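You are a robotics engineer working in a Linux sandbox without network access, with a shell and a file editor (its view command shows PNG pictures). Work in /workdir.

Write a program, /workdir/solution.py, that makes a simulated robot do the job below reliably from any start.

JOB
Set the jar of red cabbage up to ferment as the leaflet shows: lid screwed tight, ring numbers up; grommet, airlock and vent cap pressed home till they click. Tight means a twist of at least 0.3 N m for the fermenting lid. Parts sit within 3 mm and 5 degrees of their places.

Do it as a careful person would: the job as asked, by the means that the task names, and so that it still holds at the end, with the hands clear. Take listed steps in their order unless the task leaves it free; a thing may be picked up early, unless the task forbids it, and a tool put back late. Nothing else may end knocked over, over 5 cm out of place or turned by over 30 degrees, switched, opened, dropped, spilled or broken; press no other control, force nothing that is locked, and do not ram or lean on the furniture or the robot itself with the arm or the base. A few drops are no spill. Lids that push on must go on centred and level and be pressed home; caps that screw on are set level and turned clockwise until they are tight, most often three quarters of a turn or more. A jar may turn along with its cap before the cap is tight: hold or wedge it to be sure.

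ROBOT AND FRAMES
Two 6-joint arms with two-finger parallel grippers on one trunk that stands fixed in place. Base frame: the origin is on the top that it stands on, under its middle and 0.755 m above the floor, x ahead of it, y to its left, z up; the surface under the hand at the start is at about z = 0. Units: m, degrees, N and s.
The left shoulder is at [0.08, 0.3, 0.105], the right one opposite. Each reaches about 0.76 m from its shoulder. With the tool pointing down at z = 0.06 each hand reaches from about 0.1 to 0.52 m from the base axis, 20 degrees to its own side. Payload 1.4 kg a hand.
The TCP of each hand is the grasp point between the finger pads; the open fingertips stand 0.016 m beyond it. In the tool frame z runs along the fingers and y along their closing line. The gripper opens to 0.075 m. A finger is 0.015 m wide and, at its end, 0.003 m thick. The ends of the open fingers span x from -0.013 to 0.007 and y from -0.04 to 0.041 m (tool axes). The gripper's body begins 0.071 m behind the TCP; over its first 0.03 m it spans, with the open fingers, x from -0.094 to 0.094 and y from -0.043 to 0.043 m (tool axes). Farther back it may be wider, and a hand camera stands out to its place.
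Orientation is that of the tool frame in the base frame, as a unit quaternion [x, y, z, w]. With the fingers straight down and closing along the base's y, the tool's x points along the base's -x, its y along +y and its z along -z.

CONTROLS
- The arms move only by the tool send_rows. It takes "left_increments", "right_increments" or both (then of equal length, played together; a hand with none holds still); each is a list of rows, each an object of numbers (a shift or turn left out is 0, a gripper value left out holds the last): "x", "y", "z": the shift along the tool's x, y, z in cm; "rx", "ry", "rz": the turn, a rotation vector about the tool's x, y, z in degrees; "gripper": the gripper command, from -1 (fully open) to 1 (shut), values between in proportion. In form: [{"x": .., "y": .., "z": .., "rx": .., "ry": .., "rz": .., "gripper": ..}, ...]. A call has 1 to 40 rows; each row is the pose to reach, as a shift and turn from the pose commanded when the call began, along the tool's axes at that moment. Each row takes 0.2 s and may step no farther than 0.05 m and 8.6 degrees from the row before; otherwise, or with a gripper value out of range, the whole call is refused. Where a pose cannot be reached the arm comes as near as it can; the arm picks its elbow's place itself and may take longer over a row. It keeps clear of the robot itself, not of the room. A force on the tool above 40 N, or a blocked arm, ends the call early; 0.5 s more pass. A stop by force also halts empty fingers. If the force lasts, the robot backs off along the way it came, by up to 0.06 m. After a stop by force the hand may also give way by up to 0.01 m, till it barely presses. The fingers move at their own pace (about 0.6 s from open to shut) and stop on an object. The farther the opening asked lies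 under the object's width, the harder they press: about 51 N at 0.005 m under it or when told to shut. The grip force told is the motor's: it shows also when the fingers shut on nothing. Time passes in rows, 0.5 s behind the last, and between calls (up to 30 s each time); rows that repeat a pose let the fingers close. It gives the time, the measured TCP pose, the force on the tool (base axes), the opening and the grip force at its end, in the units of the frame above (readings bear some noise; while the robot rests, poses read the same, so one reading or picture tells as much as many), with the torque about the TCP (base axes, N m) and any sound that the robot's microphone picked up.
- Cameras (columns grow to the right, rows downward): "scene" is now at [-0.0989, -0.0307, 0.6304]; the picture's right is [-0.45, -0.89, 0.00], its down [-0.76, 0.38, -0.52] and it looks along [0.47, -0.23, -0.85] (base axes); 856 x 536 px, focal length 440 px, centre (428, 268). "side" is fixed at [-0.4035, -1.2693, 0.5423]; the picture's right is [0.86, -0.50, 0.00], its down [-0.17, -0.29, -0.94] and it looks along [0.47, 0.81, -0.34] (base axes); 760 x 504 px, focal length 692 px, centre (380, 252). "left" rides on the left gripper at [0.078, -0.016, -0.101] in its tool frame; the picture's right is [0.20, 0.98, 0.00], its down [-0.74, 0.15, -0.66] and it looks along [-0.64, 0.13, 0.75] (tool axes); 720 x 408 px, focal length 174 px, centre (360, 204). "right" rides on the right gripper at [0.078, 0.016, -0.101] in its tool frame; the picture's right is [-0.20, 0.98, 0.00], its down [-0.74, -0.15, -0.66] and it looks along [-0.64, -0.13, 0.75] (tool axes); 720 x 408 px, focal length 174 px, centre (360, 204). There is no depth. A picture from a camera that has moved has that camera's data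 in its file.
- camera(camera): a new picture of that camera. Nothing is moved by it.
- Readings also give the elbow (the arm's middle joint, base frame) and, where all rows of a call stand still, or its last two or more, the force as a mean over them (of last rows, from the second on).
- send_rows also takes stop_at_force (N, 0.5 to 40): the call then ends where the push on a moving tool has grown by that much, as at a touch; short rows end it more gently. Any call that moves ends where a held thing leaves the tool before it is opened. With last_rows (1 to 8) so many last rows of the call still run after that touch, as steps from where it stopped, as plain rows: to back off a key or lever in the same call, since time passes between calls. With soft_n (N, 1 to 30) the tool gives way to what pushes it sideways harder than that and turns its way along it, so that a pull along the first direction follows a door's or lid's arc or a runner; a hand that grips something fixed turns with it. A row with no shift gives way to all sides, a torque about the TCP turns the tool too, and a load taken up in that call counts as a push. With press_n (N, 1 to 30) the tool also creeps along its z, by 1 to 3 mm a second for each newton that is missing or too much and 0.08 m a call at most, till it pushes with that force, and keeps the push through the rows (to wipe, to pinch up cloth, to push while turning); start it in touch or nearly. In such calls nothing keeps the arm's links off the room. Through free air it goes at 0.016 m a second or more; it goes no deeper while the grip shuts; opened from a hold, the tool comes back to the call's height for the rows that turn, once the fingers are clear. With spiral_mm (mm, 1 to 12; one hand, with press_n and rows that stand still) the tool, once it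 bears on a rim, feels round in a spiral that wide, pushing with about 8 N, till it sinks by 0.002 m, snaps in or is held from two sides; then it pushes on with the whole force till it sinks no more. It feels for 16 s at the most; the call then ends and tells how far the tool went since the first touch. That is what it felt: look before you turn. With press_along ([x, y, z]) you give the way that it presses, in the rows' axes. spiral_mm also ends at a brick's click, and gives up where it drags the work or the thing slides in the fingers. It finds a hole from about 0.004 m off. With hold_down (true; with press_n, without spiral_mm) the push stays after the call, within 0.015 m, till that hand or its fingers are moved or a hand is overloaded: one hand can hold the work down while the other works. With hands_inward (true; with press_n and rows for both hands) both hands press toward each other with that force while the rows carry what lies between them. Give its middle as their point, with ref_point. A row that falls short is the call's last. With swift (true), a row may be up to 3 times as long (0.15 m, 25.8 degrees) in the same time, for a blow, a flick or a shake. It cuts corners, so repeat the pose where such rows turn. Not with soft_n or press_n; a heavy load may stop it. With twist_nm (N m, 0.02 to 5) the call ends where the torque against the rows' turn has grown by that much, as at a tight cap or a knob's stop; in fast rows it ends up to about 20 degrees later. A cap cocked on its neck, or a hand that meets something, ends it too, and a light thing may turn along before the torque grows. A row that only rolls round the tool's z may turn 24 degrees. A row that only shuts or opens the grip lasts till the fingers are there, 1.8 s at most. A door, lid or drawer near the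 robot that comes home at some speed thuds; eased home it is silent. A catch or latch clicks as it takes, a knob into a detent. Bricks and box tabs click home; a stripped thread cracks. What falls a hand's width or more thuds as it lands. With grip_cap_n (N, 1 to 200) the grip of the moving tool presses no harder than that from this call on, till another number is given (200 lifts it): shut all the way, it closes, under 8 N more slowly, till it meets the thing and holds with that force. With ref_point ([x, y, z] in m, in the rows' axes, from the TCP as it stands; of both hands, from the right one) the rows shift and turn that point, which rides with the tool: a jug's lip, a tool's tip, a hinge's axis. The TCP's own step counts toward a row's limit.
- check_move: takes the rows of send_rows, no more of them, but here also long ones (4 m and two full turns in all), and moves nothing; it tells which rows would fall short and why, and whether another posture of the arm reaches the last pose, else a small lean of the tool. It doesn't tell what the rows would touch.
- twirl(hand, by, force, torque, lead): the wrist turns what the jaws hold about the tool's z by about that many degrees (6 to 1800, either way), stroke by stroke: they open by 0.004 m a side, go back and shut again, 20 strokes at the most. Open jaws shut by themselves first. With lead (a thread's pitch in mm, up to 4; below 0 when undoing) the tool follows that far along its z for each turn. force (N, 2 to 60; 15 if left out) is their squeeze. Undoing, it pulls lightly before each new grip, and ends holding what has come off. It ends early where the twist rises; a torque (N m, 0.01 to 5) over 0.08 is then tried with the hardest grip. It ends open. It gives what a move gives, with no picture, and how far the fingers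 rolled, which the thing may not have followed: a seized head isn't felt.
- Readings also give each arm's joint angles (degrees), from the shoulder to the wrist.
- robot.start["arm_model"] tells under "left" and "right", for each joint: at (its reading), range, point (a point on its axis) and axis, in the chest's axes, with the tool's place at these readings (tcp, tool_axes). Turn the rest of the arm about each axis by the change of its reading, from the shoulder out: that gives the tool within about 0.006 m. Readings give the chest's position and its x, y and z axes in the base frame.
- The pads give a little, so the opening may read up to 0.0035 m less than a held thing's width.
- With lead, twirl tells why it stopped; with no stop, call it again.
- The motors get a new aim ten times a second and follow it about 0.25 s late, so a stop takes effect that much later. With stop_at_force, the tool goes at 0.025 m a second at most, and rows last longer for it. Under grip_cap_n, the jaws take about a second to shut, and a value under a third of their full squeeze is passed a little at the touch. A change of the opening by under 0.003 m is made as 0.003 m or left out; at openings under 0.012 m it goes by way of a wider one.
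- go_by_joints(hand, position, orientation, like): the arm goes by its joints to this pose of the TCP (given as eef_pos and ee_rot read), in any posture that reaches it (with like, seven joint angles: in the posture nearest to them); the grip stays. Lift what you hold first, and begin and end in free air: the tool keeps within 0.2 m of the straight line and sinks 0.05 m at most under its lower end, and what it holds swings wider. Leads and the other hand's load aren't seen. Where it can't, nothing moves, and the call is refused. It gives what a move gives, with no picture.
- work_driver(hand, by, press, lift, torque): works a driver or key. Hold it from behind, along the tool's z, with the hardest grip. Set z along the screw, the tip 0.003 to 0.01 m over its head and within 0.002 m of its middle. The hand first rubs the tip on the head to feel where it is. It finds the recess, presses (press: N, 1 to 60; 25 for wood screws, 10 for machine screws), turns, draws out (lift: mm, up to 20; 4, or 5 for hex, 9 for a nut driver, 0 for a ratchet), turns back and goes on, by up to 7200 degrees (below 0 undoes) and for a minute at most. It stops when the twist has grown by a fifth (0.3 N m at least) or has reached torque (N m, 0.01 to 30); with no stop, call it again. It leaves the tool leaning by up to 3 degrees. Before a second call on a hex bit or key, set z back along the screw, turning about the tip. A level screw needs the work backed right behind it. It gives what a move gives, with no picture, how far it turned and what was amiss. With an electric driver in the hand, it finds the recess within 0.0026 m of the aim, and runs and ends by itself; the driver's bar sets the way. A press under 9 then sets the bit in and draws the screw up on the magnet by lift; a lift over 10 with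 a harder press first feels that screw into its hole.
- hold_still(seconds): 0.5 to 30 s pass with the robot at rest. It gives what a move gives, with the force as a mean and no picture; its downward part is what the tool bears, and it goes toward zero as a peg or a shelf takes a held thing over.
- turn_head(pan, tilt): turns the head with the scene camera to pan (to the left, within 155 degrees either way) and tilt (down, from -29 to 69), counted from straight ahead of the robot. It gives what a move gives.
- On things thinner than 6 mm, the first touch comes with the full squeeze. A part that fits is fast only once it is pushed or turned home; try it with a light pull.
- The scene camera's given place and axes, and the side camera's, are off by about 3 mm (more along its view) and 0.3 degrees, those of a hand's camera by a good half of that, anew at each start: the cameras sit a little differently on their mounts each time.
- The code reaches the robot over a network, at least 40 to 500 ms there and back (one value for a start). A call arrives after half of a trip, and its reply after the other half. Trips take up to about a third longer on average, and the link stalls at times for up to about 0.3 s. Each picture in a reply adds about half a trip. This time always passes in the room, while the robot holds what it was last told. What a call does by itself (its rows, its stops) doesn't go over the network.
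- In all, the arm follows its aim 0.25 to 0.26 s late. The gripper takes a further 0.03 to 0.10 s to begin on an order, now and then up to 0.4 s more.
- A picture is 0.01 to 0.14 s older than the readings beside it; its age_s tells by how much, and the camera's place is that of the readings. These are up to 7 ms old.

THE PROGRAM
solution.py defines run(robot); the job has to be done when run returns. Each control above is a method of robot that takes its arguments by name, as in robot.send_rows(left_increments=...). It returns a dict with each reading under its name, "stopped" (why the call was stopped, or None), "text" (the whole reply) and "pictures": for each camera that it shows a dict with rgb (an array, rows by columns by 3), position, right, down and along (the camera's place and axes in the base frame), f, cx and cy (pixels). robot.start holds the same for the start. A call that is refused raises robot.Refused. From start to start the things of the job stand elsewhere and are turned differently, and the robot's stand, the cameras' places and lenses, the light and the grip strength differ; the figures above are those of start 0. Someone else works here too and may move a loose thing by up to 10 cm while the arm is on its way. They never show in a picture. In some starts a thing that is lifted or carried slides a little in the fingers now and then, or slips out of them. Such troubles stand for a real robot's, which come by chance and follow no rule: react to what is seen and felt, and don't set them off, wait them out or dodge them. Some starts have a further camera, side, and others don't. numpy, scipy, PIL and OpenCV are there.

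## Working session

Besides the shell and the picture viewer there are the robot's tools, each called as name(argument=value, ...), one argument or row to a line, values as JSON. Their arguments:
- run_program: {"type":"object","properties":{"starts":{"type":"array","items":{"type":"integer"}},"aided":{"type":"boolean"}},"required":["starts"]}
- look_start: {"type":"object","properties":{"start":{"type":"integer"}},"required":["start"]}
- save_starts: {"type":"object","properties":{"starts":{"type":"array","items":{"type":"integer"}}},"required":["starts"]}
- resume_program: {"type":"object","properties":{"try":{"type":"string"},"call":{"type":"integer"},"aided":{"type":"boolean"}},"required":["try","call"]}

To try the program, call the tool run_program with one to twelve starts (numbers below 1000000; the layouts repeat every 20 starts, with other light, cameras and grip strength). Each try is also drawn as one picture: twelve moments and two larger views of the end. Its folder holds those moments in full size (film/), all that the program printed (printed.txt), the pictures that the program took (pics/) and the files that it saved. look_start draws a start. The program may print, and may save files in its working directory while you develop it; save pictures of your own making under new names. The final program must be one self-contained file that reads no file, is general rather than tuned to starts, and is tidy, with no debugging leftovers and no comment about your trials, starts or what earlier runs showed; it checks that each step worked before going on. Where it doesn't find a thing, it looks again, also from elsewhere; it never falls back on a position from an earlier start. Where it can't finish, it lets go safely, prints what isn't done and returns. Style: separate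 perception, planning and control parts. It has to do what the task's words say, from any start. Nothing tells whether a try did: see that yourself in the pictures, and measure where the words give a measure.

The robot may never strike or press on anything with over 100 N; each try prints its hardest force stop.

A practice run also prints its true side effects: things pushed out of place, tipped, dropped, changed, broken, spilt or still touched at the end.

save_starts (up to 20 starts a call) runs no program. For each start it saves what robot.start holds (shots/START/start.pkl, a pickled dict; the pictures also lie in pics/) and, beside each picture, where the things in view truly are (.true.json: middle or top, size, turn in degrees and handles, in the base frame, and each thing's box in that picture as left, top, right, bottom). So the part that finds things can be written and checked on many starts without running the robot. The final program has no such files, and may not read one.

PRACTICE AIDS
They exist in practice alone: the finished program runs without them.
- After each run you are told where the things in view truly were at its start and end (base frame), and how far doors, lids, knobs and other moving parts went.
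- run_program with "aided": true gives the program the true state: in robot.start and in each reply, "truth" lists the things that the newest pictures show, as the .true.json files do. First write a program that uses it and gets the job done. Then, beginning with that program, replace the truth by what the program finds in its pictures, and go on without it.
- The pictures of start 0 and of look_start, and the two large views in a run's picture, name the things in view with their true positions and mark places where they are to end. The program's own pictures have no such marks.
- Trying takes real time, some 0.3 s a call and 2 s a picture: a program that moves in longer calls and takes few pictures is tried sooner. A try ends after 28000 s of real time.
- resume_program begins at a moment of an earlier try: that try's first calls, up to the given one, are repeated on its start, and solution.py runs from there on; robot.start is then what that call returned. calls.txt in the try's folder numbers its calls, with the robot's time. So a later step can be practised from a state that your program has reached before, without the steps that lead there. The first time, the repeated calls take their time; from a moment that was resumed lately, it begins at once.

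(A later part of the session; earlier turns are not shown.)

```bash
cd /workdir && cat src/p4_parts.py; ls; cat dev/e_shift.py dev/e_entry.py
```

```text
# ======================================================================================
# Perception: finding and measuring the parts
# ======================================================================================

SWELL = 0.5  # Pixels by which blur and shading may make a whole outline look wider or narrower.
ALOFT = 70 * MM  # A part whose middle is higher than this lies in or on the jar, or is held.
FACES = {FLOAT: (2, 3.5, 5, 6, 8.5), RING: (19.5, 20.5, 21.5, 22.5, 23), CAP: (12, 13.5, 15, 17, 18)}


def likeness(part, rgb):
    """How much (0 to 1) colours look like the part rather than like its surroundings."""
    colours = Colour.of(rgb)
    other = np.minimum(np.minimum(*[ground.misfit(colours) for ground in GROUNDS]) + 1, 14)
    return 1 / (1 + np.exp(np.minimum((part.colour.misfit(colours) - other) / 2, 30)))


class Edges:
    """The edges of a part that should show in a view, and where in the picture they are found."""

    def __init__(self, part, T, view, others, reach):
        self.view = view
        edges = part.shape.outline(T, view.eye)
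        seen = view.sees(edges[0], others)
        points, runs, outs, self.outer = (column[seen] for column in edges)
        self.shown = seen[edges[3]].mean()
        if not self.shown:
            return
        self.local = apply(inverse(T), points)
        at, self.normal = view.across(points, runs, outs)
        self.pixel = view.depth(T[:3, 3]) / view.focal
        self.reach = max(2.0, reach / self.pixel)
        step = max(0.5, self.reach / 30)
        band = int(np.clip(2 * MM / self.pixel, 2.5, 6) / step + 1.5)
        offsets = np.arange(-np.ceil(self.reach / step) - band - 1, np.ceil(self.reach / step) + band + 1.5) * step
        rgb = view.profiles(view.image, at, self.normal, offsets)
        like = np.cumsum(likeness(part, rgb), 1)
        inside = (like[:, band - 1:-band - 1] - like[:, :-2 * band]) / (band - 1)
        outside = (like[:, 2 * band:] - like[:, band + 1:1 - band]) / (band - 1)
        change = norm(rgb[:, 2:] - rgb[:, :-2])[:, band - 1:1 - band]
        fitting = np.where(self.outer[:, None], (0.4 + 0.6 * inside) * (1 - 0.4 * outside),
                           0.25 + 0.5 * np.maximum(inside, outside))
        self.offsets = offsets[band:-band]
        self.score = np.sqrt(change / (change + 40)) * fitting
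        offset, strength = peak(np.sqrt(change) * fitting, self.offsets, 0.8 * self.reach)
        self.target = at + offset[:, None] * self.normal
        self.trust = np.clip(strength / 1.2 - 0.7, 0, 1)
        self.contrast = (inside - outside)[:, inside.shape[1] // 2]

    def rate(self, T, steps, blur):
        """How well the picture's edges would agree with the part after each of many steps from pose T."""
        shifts = steps @ self.equations(T)[1][:, :6].T
        step = self.offsets[1] - self.offsets[0]
        score = cv2.GaussianBlur(self.score.astype(np.float32), (0, 1), blur / self.pixel / step)
        index = np.clip((shifts - self.offsets[0]) / step + 0.5, 0, len(self.offsets) - 1).astype(int)
        return score[np.arange(len(score)), index].mean(1) * self.shown

    def equations(self, T):
        """Misses in pixels, and their change with the part's pose and with the camera's."""
        points = apply(T, self.local)
        slope = self.view.slope(points, self.normal)
        rows = np.c_[slope, np.cross(points - T[:3, 3], slope), -slope, np.cross(slope, points - self.view.eye)]
        return dot(self.target - self.view.project(points), self.normal), rows


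class Sighting:
    """Where a part is taken to be, and how well pictures bear that out.

    `match` is the share of its outline that has the part's colour on the inside only, `sharp` the
    share that lies on an edge of the picture, and `shown` how many whole outlines were in sight.
    `seen` is its pose with the error of one camera's pose left in, so that it cancels for that hand.
    For a part that is `held`, `cov` is the doubt of how it lies in that hand.
    """

    def __init__(self, part, T, cov, held=False):
        self.part, self.T, self.seen, self.cov, self.held = part, T, T, cov, held
        self.match = self.sharp = self.shown = self.surprise = 0.0
        self.views, self.ends_told = [], False

    @property
    def place(self):
        return self.T[:3, 3]

    @property
    def axis(self):
        return self.T[:3, 2]

    @property
    def solid(self):
        return Solid(self.part.shape, self.T)

    @property
    def aloft(self):
        return self.place[Z] > ALOFT

    @property
    def quality(self):
        return (0.4 * self.match + 0.6 * self.sharp) * min(1.0, 0.5 + self.shown / 2)

    def judge(self, found):
        self.edges = found  # DEV
        if found:
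            weights = [edges.shown / edges.pixel for edges in found]
            fits = [edges.trust * (np.abs(edges.equations(self.T)[0]) < 0.9) for edges in found]
            self.shown = sum(edges.shown for edges in found)
            self.match = np.average([edges.contrast[edges.outer].mean() for edges in found], weights=weights)
            self.sharp = np.average([fit.mean() for fit in fits], weights=weights)


def roughly(guess, views, others=()):
    """The pose, of those that the guess allows, at which most of the part's edges show in the views."""
    rng = np.random.default_rng(0)
    found = [Edges(guess.part, guess.T, view, others, 14 * MM) for view in views]
    found = [edges for edges in found if edges.shown > 0.08]
    mean, spread, prior = np.zeros(6), guess.cov, np.linalg.inv(guess.cov)
    for blur in (1.2, 0.8, 0.5) if found else ():
        steps = rng.multivariate_normal(mean, spread, 700)
        score = sum(edges.rate(guess.T, steps, blur * MM) for edges in found) / sum(edges.shown for edges in found)
        elite = steps[np.argsort(0.002 * dot(steps, steps @ prior) - score)[:15]]
        mean, spread = elite[:8].mean(0), np.cov(elite.T) + 0.1 * spread
    return Sighting(guess.part, nudged(guess.T, mean), guess.cov)


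def fit_parts(guesses, views, others=(), reaches=(3, 2, 1.2, 1), starts=()):
    """Fits the poses of parts, and of the cameras too, to the parts' edges in the views. It begins at
    the guesses and the views' poses, or at the starts. The first part may ride with the first camera."""
    sightings = [Sighting(guess.part, guess.T, guess.cov) for guess in guesses]
    cameras = [copy.copy(view) for view in views]
    unknowns, firsts = sightings + cameras, list(guesses) + list(views)
    for unknown, T in zip(unknowns, starts):
        unknown.T = T
    prior, links = block_diag(*[np.linalg.inv(first.cov) for first in firsts]), np.eye(6 * len(firsts))
    if guesses[0].held:
        links[:6, 6 * len(guesses):6 * len(guesses) + 6] = -carried(guesses[0].place - views[0].eye)

    def strays():
        aims = [first.T for first in firsts]
        if guesses[0].held:
            aims[0] = cameras[0].T @ inverse(views[0].T) @ aims[0]
        return np.concatenate([difference(aim, now.T) for aim, now in zip(aims, unknowns)])

    for reach in reaches:
        found = []
        for i, sighting in enumerate(sightings):
            rest = [other.solid for other in sightings if other is not sighting] + list(others)
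            for j, camera in enumerate(cameras, len(sightings)):
                edges = Edges(sighting.part, sighting.T, camera, rest, reach * MM)
                if edges.shown > 0.08:
                    found.append((sighting, edges, np.r_[6 * i:6 * i + 6, 6 * j:6 * j + 6]))
        for _ in range(3):
            information, pull = links.T @ prior @ links, links.T @ prior @ strays()
            for sighting, edges, index in found:
                misses, rows = edges.equations(sighting.T)
                weight = edges.trust * robust_weight(misses, 0.6 * edges.reach) / (0.4 * edges.reach) ** 2
                outer = weight * edges.outer
                weights = np.diag(weight) - np.outer(outer, outer) / (outer.sum() + SWELL ** -2)
                information[np.ix_(index, index)] += rows.T @ weights @ rows
                pull[index] += rows.T @ weights @ misses
            for unknown, step in zip(unknowns, np.linalg.solve(information, pull).reshape(-1, 6)):
                unknown.T = nudged(unknown.T, step)
    cov = np.linalg.inv(information)
    for i, sighting in enumerate(sightings):
        sighting.judge([edges for owner, edges, _ in found if owner is sighting])
        sighting.cov, sighting.surprise = cov[6 * i:6 * i + 6, 6 * i:6 * i + 6], strays() @ prior @ strays()
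        sighting.seen, sighting.views = views[0].T @ inverse(cameras[0].T) @ sighting.T, cameras
    return sightings


def aligned(view, marks, others):
    """The view, shifted across its line of sight to where the most edges of some landmarks show."""
    shifts = np.transpose(grid(*[np.arange(-7, 7.1, 0.5) * MM] * 2))
    steps = np.c_[shifts @ along_axis(view.eye, marks[-1].place - view.eye)[:3, :2].T, np.zeros((len(shifts), 3))]
    score, shown = 0, 1e-9
    for mark in marks:
        edges = Edges(mark.part, mark.T, view, [other.solid for other in marks if other is not mark] + others, 9 * MM)
        if edges.shown > 0.08:
            score, shown = score + edges.rate(mark.T, steps, 0.6 * MM), shown + edges.shown
    view = copy.copy(view)
    view.T = nudged(view.T, -steps[(score / shown - 0.002 * np.square(norm(shifts) / (2 * MM))).argmax()])
    return view


def gauge(guess, marks, views, others):
    """Fits a part together with landmarks on the jar, which set the frame. The cameras may be off by
    more than they think, and the part by more than its guess allows, so the fit is begun thrice."""
    def merit(sightings):
        weights = [mark.shown + 0.01 for mark in sightings[1:]]
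        return (sightings[0].quality + np.average([mark.sharp for mark in sightings[1:]], weights=weights)
                - 0.002 * sightings[0].surprise)

    views = [copy.copy(view) for view in views]
    for view in views:
        view.cov = view.cov + spread_of(1.5 * MM, 0.15 * DEG)
    shifted = [aligned(view, marks, [guess.solid] + others) for view in views]
    start = shifted[0].T @ inverse(views[0].T) @ guess.T if guess.held else guess.T
    wide = Sighting(guess.part, guess.T, 9 * guess.cov, guess.held)
    rough = roughly(Sighting(guess.part, start, wide.cov), shifted, [mark.solid for mark in marks] + others)
    rest = [known.T for known in marks + shifted]
    tries = [fit_parts([first] + marks, views, others, reaches, starts) for first, reaches, starts in (
        (guess, (4, 3, 2, 1.2, 1), ()), (guess, (3, 2, 1.2, 1), [start] + rest), (wide, (3, 2, 1.2, 1), [rough.T] + rest))]
    say("    merits", np.array([merit(sightings) for sightings in tries]))  # DEV
    return tries[np.argmax([merit(sightings) - handicap for sightings, handicap in zip(tries, (0, 0, 0.06))])]


def sunk_float(views):
    """The pose of the float, if it shows pale yellow through the airlock's wall near its place."""
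    T = home(FLOAT)
    steps = np.transpose(grid(*[np.arange(-4, 4.1, 0.4) * MM] * 2, np.arange(-3, 3.1, 0.75) * MM))
    falls = []
    for view in views:
        points, runs, outs, outer = FLOAT.shape.outline(T, view.eye)
        used = outer & view.sees(points) & (points[:, Z] > T[Z, 3] - 6 * MM)
        if used.any():
            smooth = cv2.GaussianBlur(view.image, (0, 0), 0.7) + 6
            yellow = np.log(smooth[..., :2].mean(-1) / smooth[..., 2])
            band = view.across(points[used], runs[used], outs[used])[1] * MM * view.focal / view.depth(T[:3, 3])
            at = view.project(points[used] + steps[:, None])
            falls.append(np.clip(view.sample(yellow, at - band) - view.sample(yellow, at + band), -0.1, 0.15))
    score = np.hstack(falls).mean(1) if falls else np.zeros(len(steps))
    say("    sunk float %.3f" % score.max(), steps[score.argmax()] / MM)  # DEV
    return pose(steps[score.argmax()]) @ T if score.max() > 0.035 else None


def toppled(shape, T, inset):
    """The pose near T in which a shape lies still on the board, on the table or across the board's edge.
    Where it is nearly in balance, its tilt is left as it is."""
    axis, centre = T[:3, Z], apply(T, [shape.centre_of_mass])[0]
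    hinge = unit(np.cross(UP, axis))
    if abs(axis[Z]) > np.cos(35 * DEG):
        hinge = np.eye(3)[1 - (np.abs(centre[:2]) - BOARD_HALF).argmax()]
    outward = np.cross(hinge, UP)
    tilt, changes = np.round(np.arctan2(axis @ outward, axis[Z]) / DEG) * DEG, np.arange(-12, 13) * DEG
    for _ in range(3):
        poses = pose(centre, np.c_[outward, hinge, UP]) @ turn(Y, tilt + changes) @ pose(-shape.centre_of_mass)
        points = apply(poses, shape.surface)
        lifts = (ground(points, inset) - points[..., Z]).max(1)
        best = (lifts + 0.13 * shape.radius * np.abs(changes)).argmin()
        tilt += changes[best]
        if abs(changes[best]) < changes[-1]:
            break
    return pose(UP * lifts[best]) @ poses[best]


def settled(part, T):
    """The same for a part whose place is known only so well that it may be just on the board's edge or just off it."""
    near_edge = abs((np.abs(T[:2, 3]) - BOARD_HALF).max()) < part.shape.reach + 4 * MM
    return min((toppled(part.shape, T, inset * MM) for inset in ((-2, 3) if near_edge else (0,))),
               key=lambda S: abs(S[Z, 3] - T[Z, 3]) + part.shape.radius * angle_between(S[:3, Z], T[:3, Z]))


def rested(part, T, slack=4 * MM):
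    """A guess that a part lies still near a pose. On even ground, that fixes its height and tilt."""
    T = settled(part, T)
    even = np.ptp(ground(apply(T, part.shape.corners * 1.1))) < 1 * MM
    height, tilt = (0.4 * MM, 0.6 * DEG) if even else (1.2 * MM, 2.5 * DEG)
    return Sighting(part, T, spread_of((slack, slack, height), (tilt, tilt, 8 * DEG)))


def bedded(part, T):
    """A guess that the plate, or the weight on it, lies level on the cabbage, under a pose."""
    return Sighting(part, pose(T[:3, 3] * (1, 1, 0)) @ home(part), spread_of(np.array([1.5, 1.5, 0.4]) * MM, 0.3 * DEG))


def ways_to_rest(part, spot):
    """Poses in which a part can rest near a spot, each with its handicap."""
    beyond = np.abs(spot[:2]) - BOARD_HALF
    shifts = (0, -12 * MM, 12 * MM) if -12 * MM < beyond.max() < part.shape.reach + 12 * MM else (0,)
    outward = np.eye(3)[beyond.argmax()] * np.sign(spot)
    found = []
    for tilt, handicap in part.rests.items():
        for heading in np.arange(16 if np.sin(tilt) > 0.1 else 1) * np.pi / 8:
            axis, ways = Shape.revolve((np.sin(tilt), np.cos(tilt)), heading), []
            for shift in shifts:
                way = settled(part, along_axis(spot + shift * outward - axis * part.shape.centre_of_mass[Z], axis))
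                if all(abs(way[Z, 3] - other[Z, 3]) > 3 * MM for other in ways):
                    ways.append(way)
            found += [(way, handicap) for way in ways]
    return found


def ways_to_lean(part, spot):
    """The same for a part that something props up. Unless it is on the jar, it still touches the ground."""
    found = []
    for tilt in TURNS[:37:6]:
        for heading in circle(1, 0.5) if np.sin(tilt) > 0.1 else [0]:
            T = along_axis(spot, Shape.revolve((np.sin(tilt), np.cos(tilt)), heading))
            corners = apply(T, part.shape.corners)
            found.append((pose(UP * (ground(corners) - corners[:, Z]).max() * (spot[Z] < ALOFT)) @ T, 0.02 * tilt))
    return found


def likeness_map(part, view):
    if part not in view.maps:
        view.maps[part] = likeness(part, cv2.GaussianBlur(view.image, (0, 0), 0.8)).astype(np.float16)
    return view.maps[part].astype(np.float32)


def covering(part, T, views, maps, others):
    """A pose shifted to where the part's outline best encloses its colour, and how well it does."""
    steps = np.arange(-18, 19, 3) * MM
    shifts = np.transpose(grid(*[steps[3:-3]] * 3) if T[Z, 3] > ALOFT else grid(steps, steps, [0]))
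    score, shown = np.zeros(len(shifts)), 0.5
    for view, like in zip(views, maps):
        points, runs, outs, outer = part.shape.outline(T, view.eye)
        seen = outer & view.sees(points, others)
        if seen.any():
            band = view.across(points[seen], runs[seen], outs[seen])[1] * 2.5 * MM * view.focal / view.depth(T[:3, 3])
            at = view.project(points[seen] + shifts[:, None])
            score += (view.sample(like, at - band) - view.sample(like, at + band)).sum(1) / outer.sum()
            shown += seen.sum() / outer.sum()
    return pose(shifts[score.argmax()]) @ T, score.max() / shown


def blobs(part, view):
    """Spots on the table where the view shows a patch of about the part's colour and size."""
    mask = (likeness_map(part, view) > 0.5).astype(np.uint8)
    mask = cv2.morphologyEx(cv2.morphologyEx(mask, cv2.MORPH_CLOSE, np.ones((3, 3))), cv2.MORPH_OPEN, np.ones((3, 3)))
    _, _, stats, centres = cv2.connectedComponentsWithStats(mask)
    rays = np.c_[(centres[1:] - view.centre) / view.focal, np.ones(len(centres) - 1)]
    depth = (BOARD_TOP + 6 * MM - view.eye[2]) / np.minimum(rays @ view.T[2, :3], -1e-3)
    spots = view.eye + depth[:, None] * rays @ view.T[:3, :3].T
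    area = stats[1:, cv2.CC_STAT_AREA] * (depth / view.focal) ** 2 / norm(rays)
    share = area / (np.pi * part.shape.radius * max(part.shape.radius, part.shape.height / 2))
    fits = (share > 0.2) & (share < 2.5) & (np.abs(spots[:, :2]) < WORK_AREA).all(1) & view.sees(spots, [LEAFLET_STAND])
    return spots[fits], np.exp(-np.log(share[fits]) ** 2)


def sharpest(views, point, count, others=()):
    """The views that show a point best, each from another direction."""
    points = point + np.r_[np.eye(3), -np.eye(3)[:2]] * 12 * MM
    worth = np.array([view.sees(points, others).mean() ** 2 * view.focal / norm(point - view.eye) * (view.fit > 0.5)
                      for view in views]) * np.linspace(0.8, 1, len(views))
    rays = np.array([view.eye - point for view in views])
    chosen = []
    while len(chosen) < count and worth.any():
        chosen.append(worth.argmax())
        worth *= np.clip(angle_between(rays, rays[chosen[-1]]) / (30 * DEG) - 0.1, 0, 1)
    return [views[i] for i in chosen]


def fit_resting(start, views, others):
    """The best fit near a start of a part that lies still. It may lean on something else, though seldom."""
    part, lying = start.part, start
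    leaning = fit_parts([Sighting(part, start.T, spread_of(5 * MM, 8 * DEG))], views, others)[0]
    if start.aloft:
        return leaning
    for reaches in ((3, 2), (2, 1.2, 1)):
        lying = fit_parts([rested(part, lying.T)], views, others, reaches)[0]
    return leaning if leaning.quality > lying.quality + (0.15 if len(views) > 1 else 0.3) else lying


def right_way_round(part, T, view):
    """How strongly a view bears out (above zero) or belies which end of a part is its top, by rings of points
    on the end that shows. The float and the cap are hollow and dark below, and the ring's top has white numbers."""
    facing = unit(view.eye - T[:3, 3]) @ T[:3, Z]
    detail = abs(facing) * MM * view.focal / view.depth(T[:3, 3])
    rings = np.c_[np.array(FACES[part]) * MM, np.full(5, np.sign(facing) * part.shape.height / 2)]
    points = apply(T, Shape.revolve(rings[:, None], circle(1, 0.13)))
    if detail < (0.6 if part is RING else 0.3) or view.sees(points.reshape(-1, 3)).mean() < 0.9:
        return 0.0
    red, green, blue = np.moveaxis(view.sample(view.image, view.project(points)), -1, 0) + 1
    if part is FLOAT:
        top = np.percentile((red + green)[:4], 15) / np.median((red + green)[4]) - 0.67
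    elif part is CAP:
        top = np.median(red[:3].min(0) / red[3:].max(0)) - 0.87
    else:
        top = np.ptp(np.percentile(np.log((red + 5) / (blue + 5)), (30, 95))) - 0.22
    return np.sign(facing) * detail * np.clip(top, -0.2, 0.2)


def righted(sighting, known=None):
    """The sighting, turned end over end if its views, or else an earlier sighting, call for that."""
    if sighting.part in FACES:
        vote = sum(right_way_round(sighting.part, sighting.T, view) for view in sighting.views)
        if known and known.ends_told:
            vote += 0.04 * sighting.axis @ known.axis
        if vote < -0.02:
            sighting.T, sighting.seen = sighting.T @ turn(X, np.pi), sighting.seen @ turn(X, np.pi)
        sighting.ends_told = abs(vote) > 0.02
    return sighting


def examine(part, views, spot, others, may_lean=False):
    """The best fit of a part that rests near a spot, whichever way it lies."""
    maps = [cv2.GaussianBlur(likeness_map(part, view), (0, 0), max(0.5, 1.2 * MM * view.focal / view.depth(spot)))
            for view in views]

    def best_fit(leaning):
        ways = [(*covering(part, T, views, maps, others), handicap)
                for T, handicap in (ways_to_lean if leaning else ways_to_rest)(part, spot)]
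        tried, fits = [], []
        for T, _, handicap in sorted(ways, key=lambda way: way[2] - way[1]):
            if len(tried) < 7 and sum(angle_between(T[:3, Z], axis) < 30 * DEG for axis in tried) < 3:
                tried.append(T[:3, Z])
                cov = spread_of(2.5 * MM, 10 * DEG) if leaning else rested(part, T, 3 * MM).cov
                fits.append((fit_resting(roughly(Sighting(part, T, cov), views, others), views, others), handicap))
        return max(fits, key=lambda fit: fit[0].quality - fit[1])[0]

    best = best_fit(spot[Z] > ALOFT)
    if may_lean and not best.aloft and best.quality < 0.65:
        propped = best_fit(True)
        best = propped if propped.quality > best.quality + 0.12 else best
    return righted(best)


def search(part, views, others=(), ruled_out=(), may_lean=False):
    """The best sighting of a part that rests anywhere on the table but within some blocks, or None."""
    spots, worth = (np.concatenate(column) for column in zip(*[blobs(part, view) for view in views]))
    for body in (*others, *ruled_out):
        worth = worth * (body.distance(spots) > 0)
    best = None
    for _ in range(5):
        near = norm(spots[:, None] - spots) < 15 * MM
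        if not worth.any() or (best and best.quality > 0.7):
            break
        group = near[(near @ worth * (worth > 0)).argmax()]
        spot = np.average(spots[group], 0, worth[group])
        worth, chosen = worth * ~group, sharpest(views, spot, 4, others)
        sighting = chosen and examine(part, chosen, spot, others, may_lean)
        possible = sighting and all(block.distance(sighting.place) > 0 for block in ruled_out)
        if possible and sighting.quality > (best.quality if best else 0.3):
            best = sighting
    return best


def search_jar(part, views, others):
    """The best sighting of a part that has fallen into its place or come to rest anyhow in or on the jar."""
    def merit(sighting):
        gap = min(body.distance(apply(sighting.T, part.shape.surface)).min() for body in (JAR_WALL, *others))
        return sighting.quality - 0.05 * np.clip(abs(gap) / MM - 2, 0, 6)

    across, top = np.arange(-48, 49, 4) * MM, home(part)[Z, 3] + 55 * MM
    spots = np.transpose(grid(across, across, np.arange(95 * MM, top, 4 * MM)))
    spots = spots[(norm(spots[:, :2]) < 50 * MM) & np.all([body.distance(spots) > 0 for body in others], 0)]
    score = np.zeros(len(spots))
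    for view in views:
        like, size = likeness_map(part, view), 0.4 * part.shape.reach * view.focal / view.depth(home(part)[:3, 3])
        patches = cv2.GaussianBlur(like, (0, 0), size) - cv2.GaussianBlur(like, (0, 0), 3 * size)
        score += view.sample(patches, view.project(spots)[:, None])[:, 0] * view.sees(spots)
    seated = Sighting(part, pose(2 * MM * UP) @ home(part), spread_of(np.array([2, 2, 4]) * MM, 3 * DEG))
    best = righted(fit_resting(roughly(seated, views, others), views, others))
    to_beat = merit(best) + 0.08 * (norm(best.place - seated.place) < 6 * MM)
    for _ in range(3):
        spot = spots[score.argmax()]
        score[norm(spots - spot) < 14 * MM] = -np.inf
        sighting = examine(part, views, spot, others)
        if merit(sighting) > to_beat:
            best, to_beat = sighting, merit(sighting)
    return best if merit(best) > 0.4 else None


def look_over(known, view, earlier, others):
    """Fits a resting part anew in a fresh view together with earlier ones. Gives None if the fresh
    view shows that it is no longer there."""
    part, views = known.part, [view] + earlier
    height, tilt = (5, 5) if known.aloft else (0.5, 1)
    guess = Sighting(part, known.T, spread_of(np.array([5, 5, height]) * MM, np.array([tilt, tilt, 6]) * DEG))
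    alone = fit_parts([roughly(guess, [view], others)], [view], others)[0]
    joint = max((fit_resting(start, views, others) for start in (known, alone)), key=lambda fit: fit.quality)
    if joint.quality < 0.7:
        afresh = examine(part, views, known.place, others)
        joint = afresh if afresh.quality > joint.quality + 0.06 else joint
    fresh = fit_parts([Sighting(part, joint.T, spread_of(0.2 * MM, 0.2 * DEG))], joint.views[:1], others, (1,))[0]
    known.debug = "fresh %.2f alone %.2f sh %.1f surprise %.0f" % (fresh.quality, alone.quality, alone.shown, joint.surprise)  # DEV
    if alone.shown < 0.25 or (fresh.quality > max(0.25, alone.quality - 0.2) and joint.surprise < 40):
        return righted(joint, known)
    return righted(alone, known) if alone.quality > 0.55 else None
__pycache__
dev
kin0.py
kin1.py
pics
runs
shots
solution.py
src
start0
v


# ---- experiment: which call moves the jar's contents (stops after the lid)
import sys as _sys
_sf=open('shift.pkl','wb'); _c0=Rig.call
def _c1(self,control,**k):
    r=_c0(self,control,**k)
    if _G['tag']=='fermenting lid' and r.get('truth'):
        f=_sys._getframe(1); st=[]
        while f and len(st)<8: st.append(f.f_code.co_name); f=f.f_back
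        _pk.dump(dict(n=_G['calls'],control=control,stack=st,clock=self.readings['clock'],cap=k.get('grip_cap_n'),truth={t['name']:(t['centre'],t.get('yaw'),t.get('tilt')) for t in r['truth']},
            read={a:x for a,x in self.readings.items() if any(w in a for w in('force','moment','width','eef','rot'))}),_sf); _sf.flush()
    return r
Rig.call=_c1
_mark=mark
def mark(step):
    if step.part is RING: raise Trouble('experiment over')
    _mark(step)
secure=lambda room,part:None


# ---- experiment: what makes the contents jump when the lid goes on
secure=lambda room,part:None
def _tr():
    b=np.array(_TRUTH['fermenting board']['centre'])*(1,1,0)
    return np.round((np.array([_TRUTH[k]['centre'] for k in('jar of red cabbage','press plate','stoneware weight','fermenting lid')])-b)*1000).astype(int)
def _line(w,label):
    t=_tr(); say('  X %-6s off'%label,w.offset/MM,'F',w.hand.reading('wrist_force'),'jar',t[0,:2],'pl',t[1,:2],'w',t[2,:2],'lid',t[3],'tilt',_TRUTH['jar of red cabbage']['tilt'],_TRUTH['fermenting lid']['tilt'],'yaw',_TRUTH['press plate']['yaw'])
def _by_shoulder(w,dz):
    h=w.hand; rates=h.arm.jacobian(h.model.chain(h.q),apply(h.tool,[w.foot])[0]); step=np.zeros(6); step[1]=dz/rates[2,1]; h.send((h.aim+step)[None]); return rates[:3,1]/rates[2,1]
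def _enter(self):
    step,hand=self.step,self.hand
    for dx,dy in((0,-.7),(-1,.5),(1,-1.7),(0,-.7),(-1.4,1),(1.4,.5),(-1.4,-2),(0,-.7)):
        say('X trial',dx,dy); rates=hand.arm.jacobian(hand.model.chain(hand.q),apply(hand.tool,[self.foot])[0]); lean=rates[:3,1]/rates[2,1]
        off=pose(np.array([dx,dy,0])*MM+lean*(1,1,0)*6*MM)
        hand.glide(off@self.tool_at(step.entry+4*MM),6*MM); self.poise(off@self.tool_at(step.entry+3*MM),1*MM); self.measure(); self.poise(off@self.tool_at(step.entry+3*MM),.4*MM)
        _line(self,'top')
        _by_shoulder(self,-3*MM)
        for k in range(12):
            _by_shoulder(self,-1.5*MM); _line(self,'down')
            if _tr()[3,2]<=152: break
        _by_shoulder(self,-2*MM); _line(self,'bear'); hand.ease(); _line(self,'ease')
        hand.glide(backed(hand.tool,16*MM),3*MM); _line(self,'up')
    say('X done'); raise SystemExit
Fitting.enter=_enter
_run2=run
def run(robot):
    try: _run2(robot)
    except SystemExit: pass
```

```bash
cd /workdir; cat src/p1_things.py src/p1_z_parts.py
```

```text
# ======================================================================================
# Models: the board and what is fixed to it
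# ======================================================================================

BOARD_HALF = np.array([120, 310]) * MM
BOARD_TOP = 12 * MM
BOARD_COLOUR = np.array([110.0, 122.0, 106.0])
JAR_RIM = 136 * MM
WORK_AREA = np.array([330, 640]) * MM
LEAFLET_FACE = np.array([(266.8, -140, 3.3), (266.8, 280.4, 3.3), (418.1, 280.4, 265.6), (418.1, -140, 265.6)]) * MM

BOARD = Block.box((-120, 120), (-310, 310), (-10, 12))
HOLDER = Block.box((-56, 56), (-56, 56), (0, 38))
CABBAGE = Block.box((-44, 44), (-44, 44), (12, 86))
GLASS = Block.drum(0, 0, 50, (80, 138))
SOCKETS = [Block.drum(50, -120, 17, (0, 32)), Block.drum(-69, -201, 15, (0, 20))]
BACKDROP = [Block.box((258, 700), (-900, 900), (0, 130)), Block.box((300, 700), (-900, 900), (0, 450))]
LEAFLET_STAND = Block(np.r_[LEAFLET_FACE, LEAFLET_FACE + (0.1, 0, 0)])
SCREENS = [BOARD.grown(-2 * MM), LEAFLET_STAND]


def ground(points, inset=0.0):
    """The height of board or table under some points."""
    inside = (BOARD_HALF - np.abs(points[..., :2])).min(-1) - inset
    return BOARD_TOP * np.clip(inside / (1.5 * MM), 0, 1)


def board_edges(eye):
    """Lines (from, to, side on which it is darker) that can be seen from the eye whatever the
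    stage of the job: the outlines of board, holder and leaflet."""
    lines = []
    for k, sign in zip(*grid((X, Y), (-1, 1))):
        out, run = np.eye(3)[k] * sign, np.eye(3)[1 - k]
        if eye @ out > BOARD_HALF[k]:
            middle, dark = out * (BOARD_HALF[k] - 0.4 * MM) + 11.2 * MM * UP, out - UP
        else:
            middle = out * (BOARD_HALF[k] - 2.4 * MM) + 10 * MM * UP
            dark = unit(np.cross(eye - middle, run))
            dark *= np.sign(dark @ out)
            middle += 2 * MM * dark
        lines.append((middle - run * BOARD_HALF[1 - k], middle + run * BOARD_HALF[1 - k], dark))
        if eye @ out > 70 * MM:
            middle = (55.6 * out + 36.6 * UP) * MM
            lines.append((middle - run * 52 * MM, middle + run * 52 * MM, out - UP))
    for a, b in zip(LEAFLET_FACE, np.roll(LEAFLET_FACE, -1, 0)):
        lines.append((a, b, unit(a + b - 2 * LEAFLET_FACE.mean(0))))
    return lines


# ======================================================================================
# Models: the parts
# ======================================================================================

class Shape:
    """A solid of revolution, given by its section (radius, height in mm; anticlockwise).
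    Its frame lies on its axis at half its height, with z toward the end that is to be on top."""

    def __init__(self, section):
        section = np.array(section, float) * MM
        self.radius, self.height = section.max(0)
        self.section = section - (0, self.height / 2)
        self.reach = norm(self.section).max()
        self.normals = unit(np.roll(self.section, -1, 0) - self.section)[:, ::-1] * (1, -1)
        self.cell = 0.25 * MM
        self.filled = np.zeros((int(self.radius / self.cell) + 3, int(self.height / self.cell) + 5), np.uint8)
        cv2.fillPoly(self.filled, [np.round(section[:, ::-1] / self.cell + (2, 0)).astype(np.int32)], 1)
        self.outlines = {}
        around, k = grid(np.arange(12) * np.pi / 6, np.flatnonzero(section[:, 0] > 0))
        self.corners = self.revolve(self.section[k], around)
        self.spacing = np.clip(self.reach / 11, 1.2 * MM, 3.5 * MM)
        rings = np.concatenate([np.linspace(a, b, int(norm(b - a) / self.spacing) + 1, endpoint=False)
                                for a, b in zip(self.section, np.roll(self.section, -1, 0))])
        self.surface = np.concatenate([self.revolve(ring, circle(ring[0], self.spacing)) for ring in rings])
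        radii, heights = np.nonzero(self.filled)
        self.centre_of_mass = UP * ((np.average(heights, weights=radii) - 2) * self.cell - self.height / 2)

    @staticmethod
    def revolve(in_section, around):
        radius, height = np.moveaxis(np.asarray(in_section), -1, 0)
        return np.stack(np.broadcast_arrays(radius * np.cos(around), radius * np.sin(around), height), -1)

    def contains(self, points):
        i = np.minimum(norm(points[..., :2]) / self.cell + 0.5, self.filled.shape[0] - 1).astype(int)
        j = np.clip((points[..., 2] + self.height / 2) / self.cell + 2.5, 0, self.filled.shape[1] - 1).astype(int)
        return self.filled[i, j] > 0

    def distance(self, points):
        """How far points (in the shape's frame) lie outside the solid."""
        flat = np.stack([norm(points[..., :2]), points[..., 2]], -1)[..., None, :] - self.section
        sides = np.roll(self.section, -1, 0) - self.section
        share = np.clip(dot(flat, sides) / dot(sides, sides), 0, 1)
        return norm(flat - share[..., None] * sides).min(-1) * np.where(self.contains(points), -1, 1)

    def outline(self, T, eye):
        """The edges that show from the eye when the shape has pose T: their points, runs and outward
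        directions in the world, and which of them lie against the background."""
        local = apply(inverse(T), [eye])[0]
        key = (round(np.arctan2(local[2], norm(local[:2])) / (2 * DEG)), round(np.log(norm(local)) / 0.15))
        if key not in self.outlines:
            self.outlines[key] = self.trace(self.revolve(
                np.exp(key[1] * 0.15) * np.array([np.cos(key[0] * 2 * DEG), np.sin(key[0] * 2 * DEG)]), 0))
        points, runs, outs, outer = self.outlines[key]
        T = T @ turn(Z, np.arctan2(local[1], local[0]))
        return apply(T, points), runs @ T[:3, :3].T, outs @ T[:3, :3].T, outer

    def trace(self, eye):
        """Rims and flanks as seen from an eye in the shape's x-z plane."""
        found = []
        for i, (corner, normal) in enumerate(zip(self.section, self.normals)):
            before, after = self.normals[i - 1], self.section[(i + 1) % len(self.section)]
            if corner[0] > 0 and before[0] * normal[1] - before[1] * normal[0] > 0:
                around = circle(corner[0], self.spacing)
                points = self.revolve(corner, around)
                faces = sum(dot(self.revolve(n, around), eye - points) > 0 for n in (before, normal))
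                sharp = (faces == 1) | ((faces == 2) & (before @ normal < 0.5))
                found.append([a[sharp] for a in (points, self.revolve((1, 0), around + np.pi / 2),
                                                 self.revolve(unit(before + normal), around), faces == 1)])
            grazing = (normal @ corner - normal[1] * eye[2]) / (normal[0] * eye[0] + 1e-12)
            if normal[0] > 0.05 and abs(grazing) < 1:
                count = max(1, int(norm(after - corner) / self.spacing))
                share, around = grid((np.arange(count) + 0.5) / count, np.arccos(grazing) * np.array([-1, 1]))
                found.append([self.revolve(corner + share[:, None] * (after - corner), around),
                              self.revolve(unit(after - corner), around), self.revolve(normal, around), share > 0])
        points, runs, outs, rims = (np.concatenate(column) for column in zip(*found))
        rays = unit(eye - points)[:, None] * np.arange(0, 2 * self.reach, 0.8 * MM)[:, None]
        hidden = self.contains((points + 0.6 * MM * outs)[:, None] + rays).any(1)
        outer = rims & ~self.contains((points + 1.5 * MM * outs)[:, None] - rays).any(1)
        return [a[~hidden] for a in (points, runs, outs, outer)]


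class Solid:
    """A shape at a pose; it serves wherever a Block does."""

    def __init__(self, shape, T):
        self.shape, self.T = shape, T
        self.corners = apply(T, shape.corners)

    def moved(self, T):
        return Solid(self.shape, T @ self.T)

    def distance(self, points):
        local = apply(inverse(self.T), points)
        distance = norm(local) - self.shape.reach
        near = distance < 30 * MM
        distance[near] = self.shape.distance(local[near])
        return distance

    def hides(self, eye, points):
        eye, points = apply(inverse(self.T), [eye])[0], apply(inverse(self.T), points)
        rays, reach = unit(points - eye), self.shape.reach
        near = norm(np.cross(rays, eye)) < reach
        lengths = -dot(rays[near], eye)[:, None] + np.arange(-reach, reach, 1 * MM)
        inside = self.shape.contains(eye + rays[near, None] * lengths[..., None])
        near[near] = (inside & (lengths < norm(points[near] - eye)[:, None])).any(1)
        return near


class Colour:
    """A range of colours: middle and spread of log(red/green), log(blue/green) and log(brightness),
    and how the first two drift with the third."""

    def __init__(self, middle, spread, drift):
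        self.middle = np.float32(middle)
        self.whiten = np.float32(np.array([(1, 0, 0), (0, 1, 0), (-drift[0], -drift[1], 1)]) / spread)

    @staticmethod
    def of(rgb):
        red, green, blue = np.moveaxis(np.maximum(rgb, 0) + 6, -1, 0)
        return np.log(np.stack([red / green, blue / green, (red + green + blue) / 360], -1))

    def misfit(self, colours):
        return np.square((colours - self.middle) @ self.whiten) @ np.ones(3, np.float32)


GROUNDS = (Colour((-0.09, -0.16, -0.3), (0.022, 0.03, 0.35), (-0.06, 0.11)),
           Colour((0.43, -0.35, -0.95), (0.1, 0.11, 0.4), (-0.2, 0.12)))


class Part:
    """What is known of a part beforehand. `rests` are the tilts of its axis (degrees) at which it can
    lie still, each with a handicap for being unusual. `waists` are the stretches by which it can be
    carried (width, from and to; in mm). Its weight is in newtons."""

    def __init__(self, name, section, colour, rests, waists, weight=0.1):
        self.name, self.shape, self.colour, self.weight = name, Shape(section), colour, weight
        self.rests = {tilt * DEG: handicap for tilt, handicap in rests.items()}
        self.waists = np.array(waists) * MM


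PLATE = Part("press plate", [(0, 0), (35.1, 0), (35.1, 2.6), (6.2, 2.6), (6.2, 42), (0, 42)],
             Colour((-0.41, -0.72, -0.5), (0.065, 0.11, 0.4), (0.08, 0.34)),
             {0: 0, 126: 0.05}, [(12.4, 22, 40)])
WEIGHT = Part("stoneware weight", [(7.1, 0), (33, 0), (33, 12.5), (12.9, 12.5), (12.9, 31), (7.1, 31)],
              Colour((0.115, -0.325, -0.15), (0.03, 0.036, 0.35), (-0.06, 0.14)),
              {0: 0, 90: 0.08, 137: 0.05, 180: 0.08}, [(25.8, 17, 29), (66, 2, 11)], 1.1)
LID = Part("fermenting lid", [(7.2, 16), (41.5, 16), (41.5, 0), (44.9, 0), (44.9, 19), (21.5, 19), (21.5, 37.7),
                              (15.8, 37.7), (15.8, 49), (7.2, 49)],
           Colour((0.04, -0.12, 0.05), (0.027, 0.032, 0.33), (-0.06, 0.11)),
           {0: 0, 141: 0.05, 180: 0.08}, [(45, 23, 37), (31.6, 39, 48)], 0.35)
RING = Part("day counter ring", [(16.55, 0), (25.9, 0), (25.9, 10), (16.55, 10)],
            Colour((-0.39, 0.35, -0.6), (0.13, 0.11, 0.55), (0.21, -0.12)), {0: 0, 90: 0.12}, [(51.8, 0, 10)])
GROMMET = Part("grommet", [(4.6, 0), (6.2, 0), (6.2, 9.5), (11.6, 9.5), (11.6, 17), (4.6, 17)],
               Colour((0.05, -0.085, -1.6), (0.05, 0.055, 0.38), (-0.04, 0.04)),
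               {0: 0, 60: 0.06, 90: 0.03, 180: 0.06}, [(23.2, 9.5, 17), (12.4, 0, 7)])
AIRLOCK = Part("airlock", [(0, 0), (2.3, 0), (3.9, 2.7), (3.9, 14.8), (8.2, 14.8), (8.2, 19.4), (15, 26.2), (15, 77),
                           (14, 77), (14, 30), (0, 30)],
               Colour((-0.04, -0.05, 0.3), (0.03, 0.027, 0.24), (-0.03, 0.06)),
               {90: 0, 180: 0.08}, [(30, 28, 74), (7.8, 2, 9)])
FLOAT = Part("airlock float", [(0, 26.5), (7.4, 26.5), (7.4, 0), (9.8, 0), (9.8, 28), (0, 28)],
             Colour((0.245, -1.25, -0.35), (0.055, 0.25, 0.45), (-0.04, 0.16)), {0: 0, 90: 0.03}, [(19.8, 3, 25)])
CAP = Part("vent cap", [(0, 8), (16.5, 8), (16.5, 0), (19.1, 0), (19.1, 11), (0, 11)],
           Colour((1.0, -0.2, -0.65), (0.22, 0.07, 0.5), (-0.11, 0.14)), {0: 0, 90: 0.12}, [(38.2, 0, 11)])
PARTS = (PLATE, RING, CAP, FLOAT, WEIGHT, LID, AIRLOCK, GROMMET)
ROLLERS = (GROMMET, AIRLOCK, FLOAT)
JAR = Part("jar", [(38.1, 0), (39.6, 0), (39.6, 2.2), (38.1, 2.2)],
           Colour((0.02, -0.09, 0.15), (0.07, 0.05, 0.3), (0, 0.05)), {}, [])
JAR_WALL = Solid(Shape([(37.5, 0), (54, 0), (54, 30), (41, 38), (40, 52), (37.5, 52)]), pose((0, 0, 111 * MM)))


class Step:
    """How a part is held and where it goes. Lengths are given in mm.

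    `width` is the part's where it is gripped, with the fingertips one of the heights `tips` over its
    foot, and `crown` the opening at which both fingertips bear on its top. `entry` and `seat` are the
    heights of its foot over the foot of its base where the two begin to overlap and where it is home.
    `bore` is the radius on which they fit, below zero if the part goes into its base and not over
    it, and `play` the gap between them.
    """

    def __init__(self, part, base, finish, width, tips, crown, leans, squeeze, entry, seat, bore, play):
        self.part, self.base, self.finish = part, base, finish
        self.tips, self.leans, self.squeeze = np.array(tips) * MM, np.array(leans) * DEG, squeeze
        self.width, self.crown, self.entry, self.seat = np.array([width, crown, entry, seat]) * MM
        self.bore, self.play = bore * MM, play * MM

    def goal(self, base_pose, height):
        """The part's pose with its foot at a height over the foot of its base."""
        return base_pose @ pose((0, 0, height + (self.part.shape.height - self.base.shape.height) / 2))

    def offset(self, base_pose, part_pose):
        """Where the part's foot is, in the axes of its base and from the foot of that."""
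        foot = apply(inverse(base_pose) @ part_pose, [(0, 0, -self.part.shape.height / 2)])[0]
        return foot + (0, 0, self.base.shape.height / 2)

    def engaged(self, base_pose, part_pose):
        """Whether the part has gone into its base, or over it."""
        offset = self.offset(base_pose, part_pose)
        depth = self.entry - offset[Z]
        return (3 * MM < depth < self.entry - self.seat + 8 * MM and norm(offset[:2]) < self.play + 4 * MM + 0.2 * depth
                and angle_between(base_pose[:3, Z], part_pose[:3, Z]) < 20 * DEG)


STEEP, MIDDLING, SLOPING = (15, 8, 22, 0, 30), (18, 12, 25, 6, 32), (30, 24, 36, 18, 44)
SIDEWAYS = (75, 65, 85, 55, 95, 110, -75, -65, -85, -55, -95, -110)
LEAFLET = (
    #    part    base     finish   width tips          crown leans             squeeze entry seat  bore   play
    Step(PLATE,   JAR,     "loose", 12.4, [24],         0,  STEEP,               30, 2.2, -42.5, -35.1, 2.4),
    Step(WEIGHT,  PLATE,   "loose", 25.8, [16],         17, STEEP,               50, 42,  3.2,   7.1,   0.9),
    Step(LID,     JAR,     "screw", 45.0, [22],         20, STEEP,               50, 2.2, -13.6, 41.5,  1.2),
    Step(RING,    LID,     "set",   51.8, [2],          39, MIDDLING,            25, 49,  37.7,  16.5,  0.8),
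    Step(GROMMET, LID,     "click", 23.2, [10.5],       13, MIDDLING + SIDEWAYS, 5,  49,  41,    -6.2,  1.0),
    Step(AIRLOCK, GROMMET, "click", 30.0, [42, 54, 32], 26, SIDEWAYS,            50, 17,  2.2,   -3.9,  2.0),
    Step(FLOAT,   AIRLOCK, "drop",  19.8, [16],         0,  SLOPING + SIDEWAYS,  15, 77,  33.5,  -9.9,  3.1),
    Step(CAP,     AIRLOCK, "click", 38.2, [2],          13, SLOPING,             25, 77,  69,    16.5,  1.2),
)
STEP_OF = {step.part: step for step in LEAFLET}


def home(part):
    """The pose at which a part is to end."""
    if part is JAR:
        return pose((0, 0, JAR_RIM))
    return STEP_OF[part].goal(home(STEP_OF[part].base), STEP_OF[part].seat)
```

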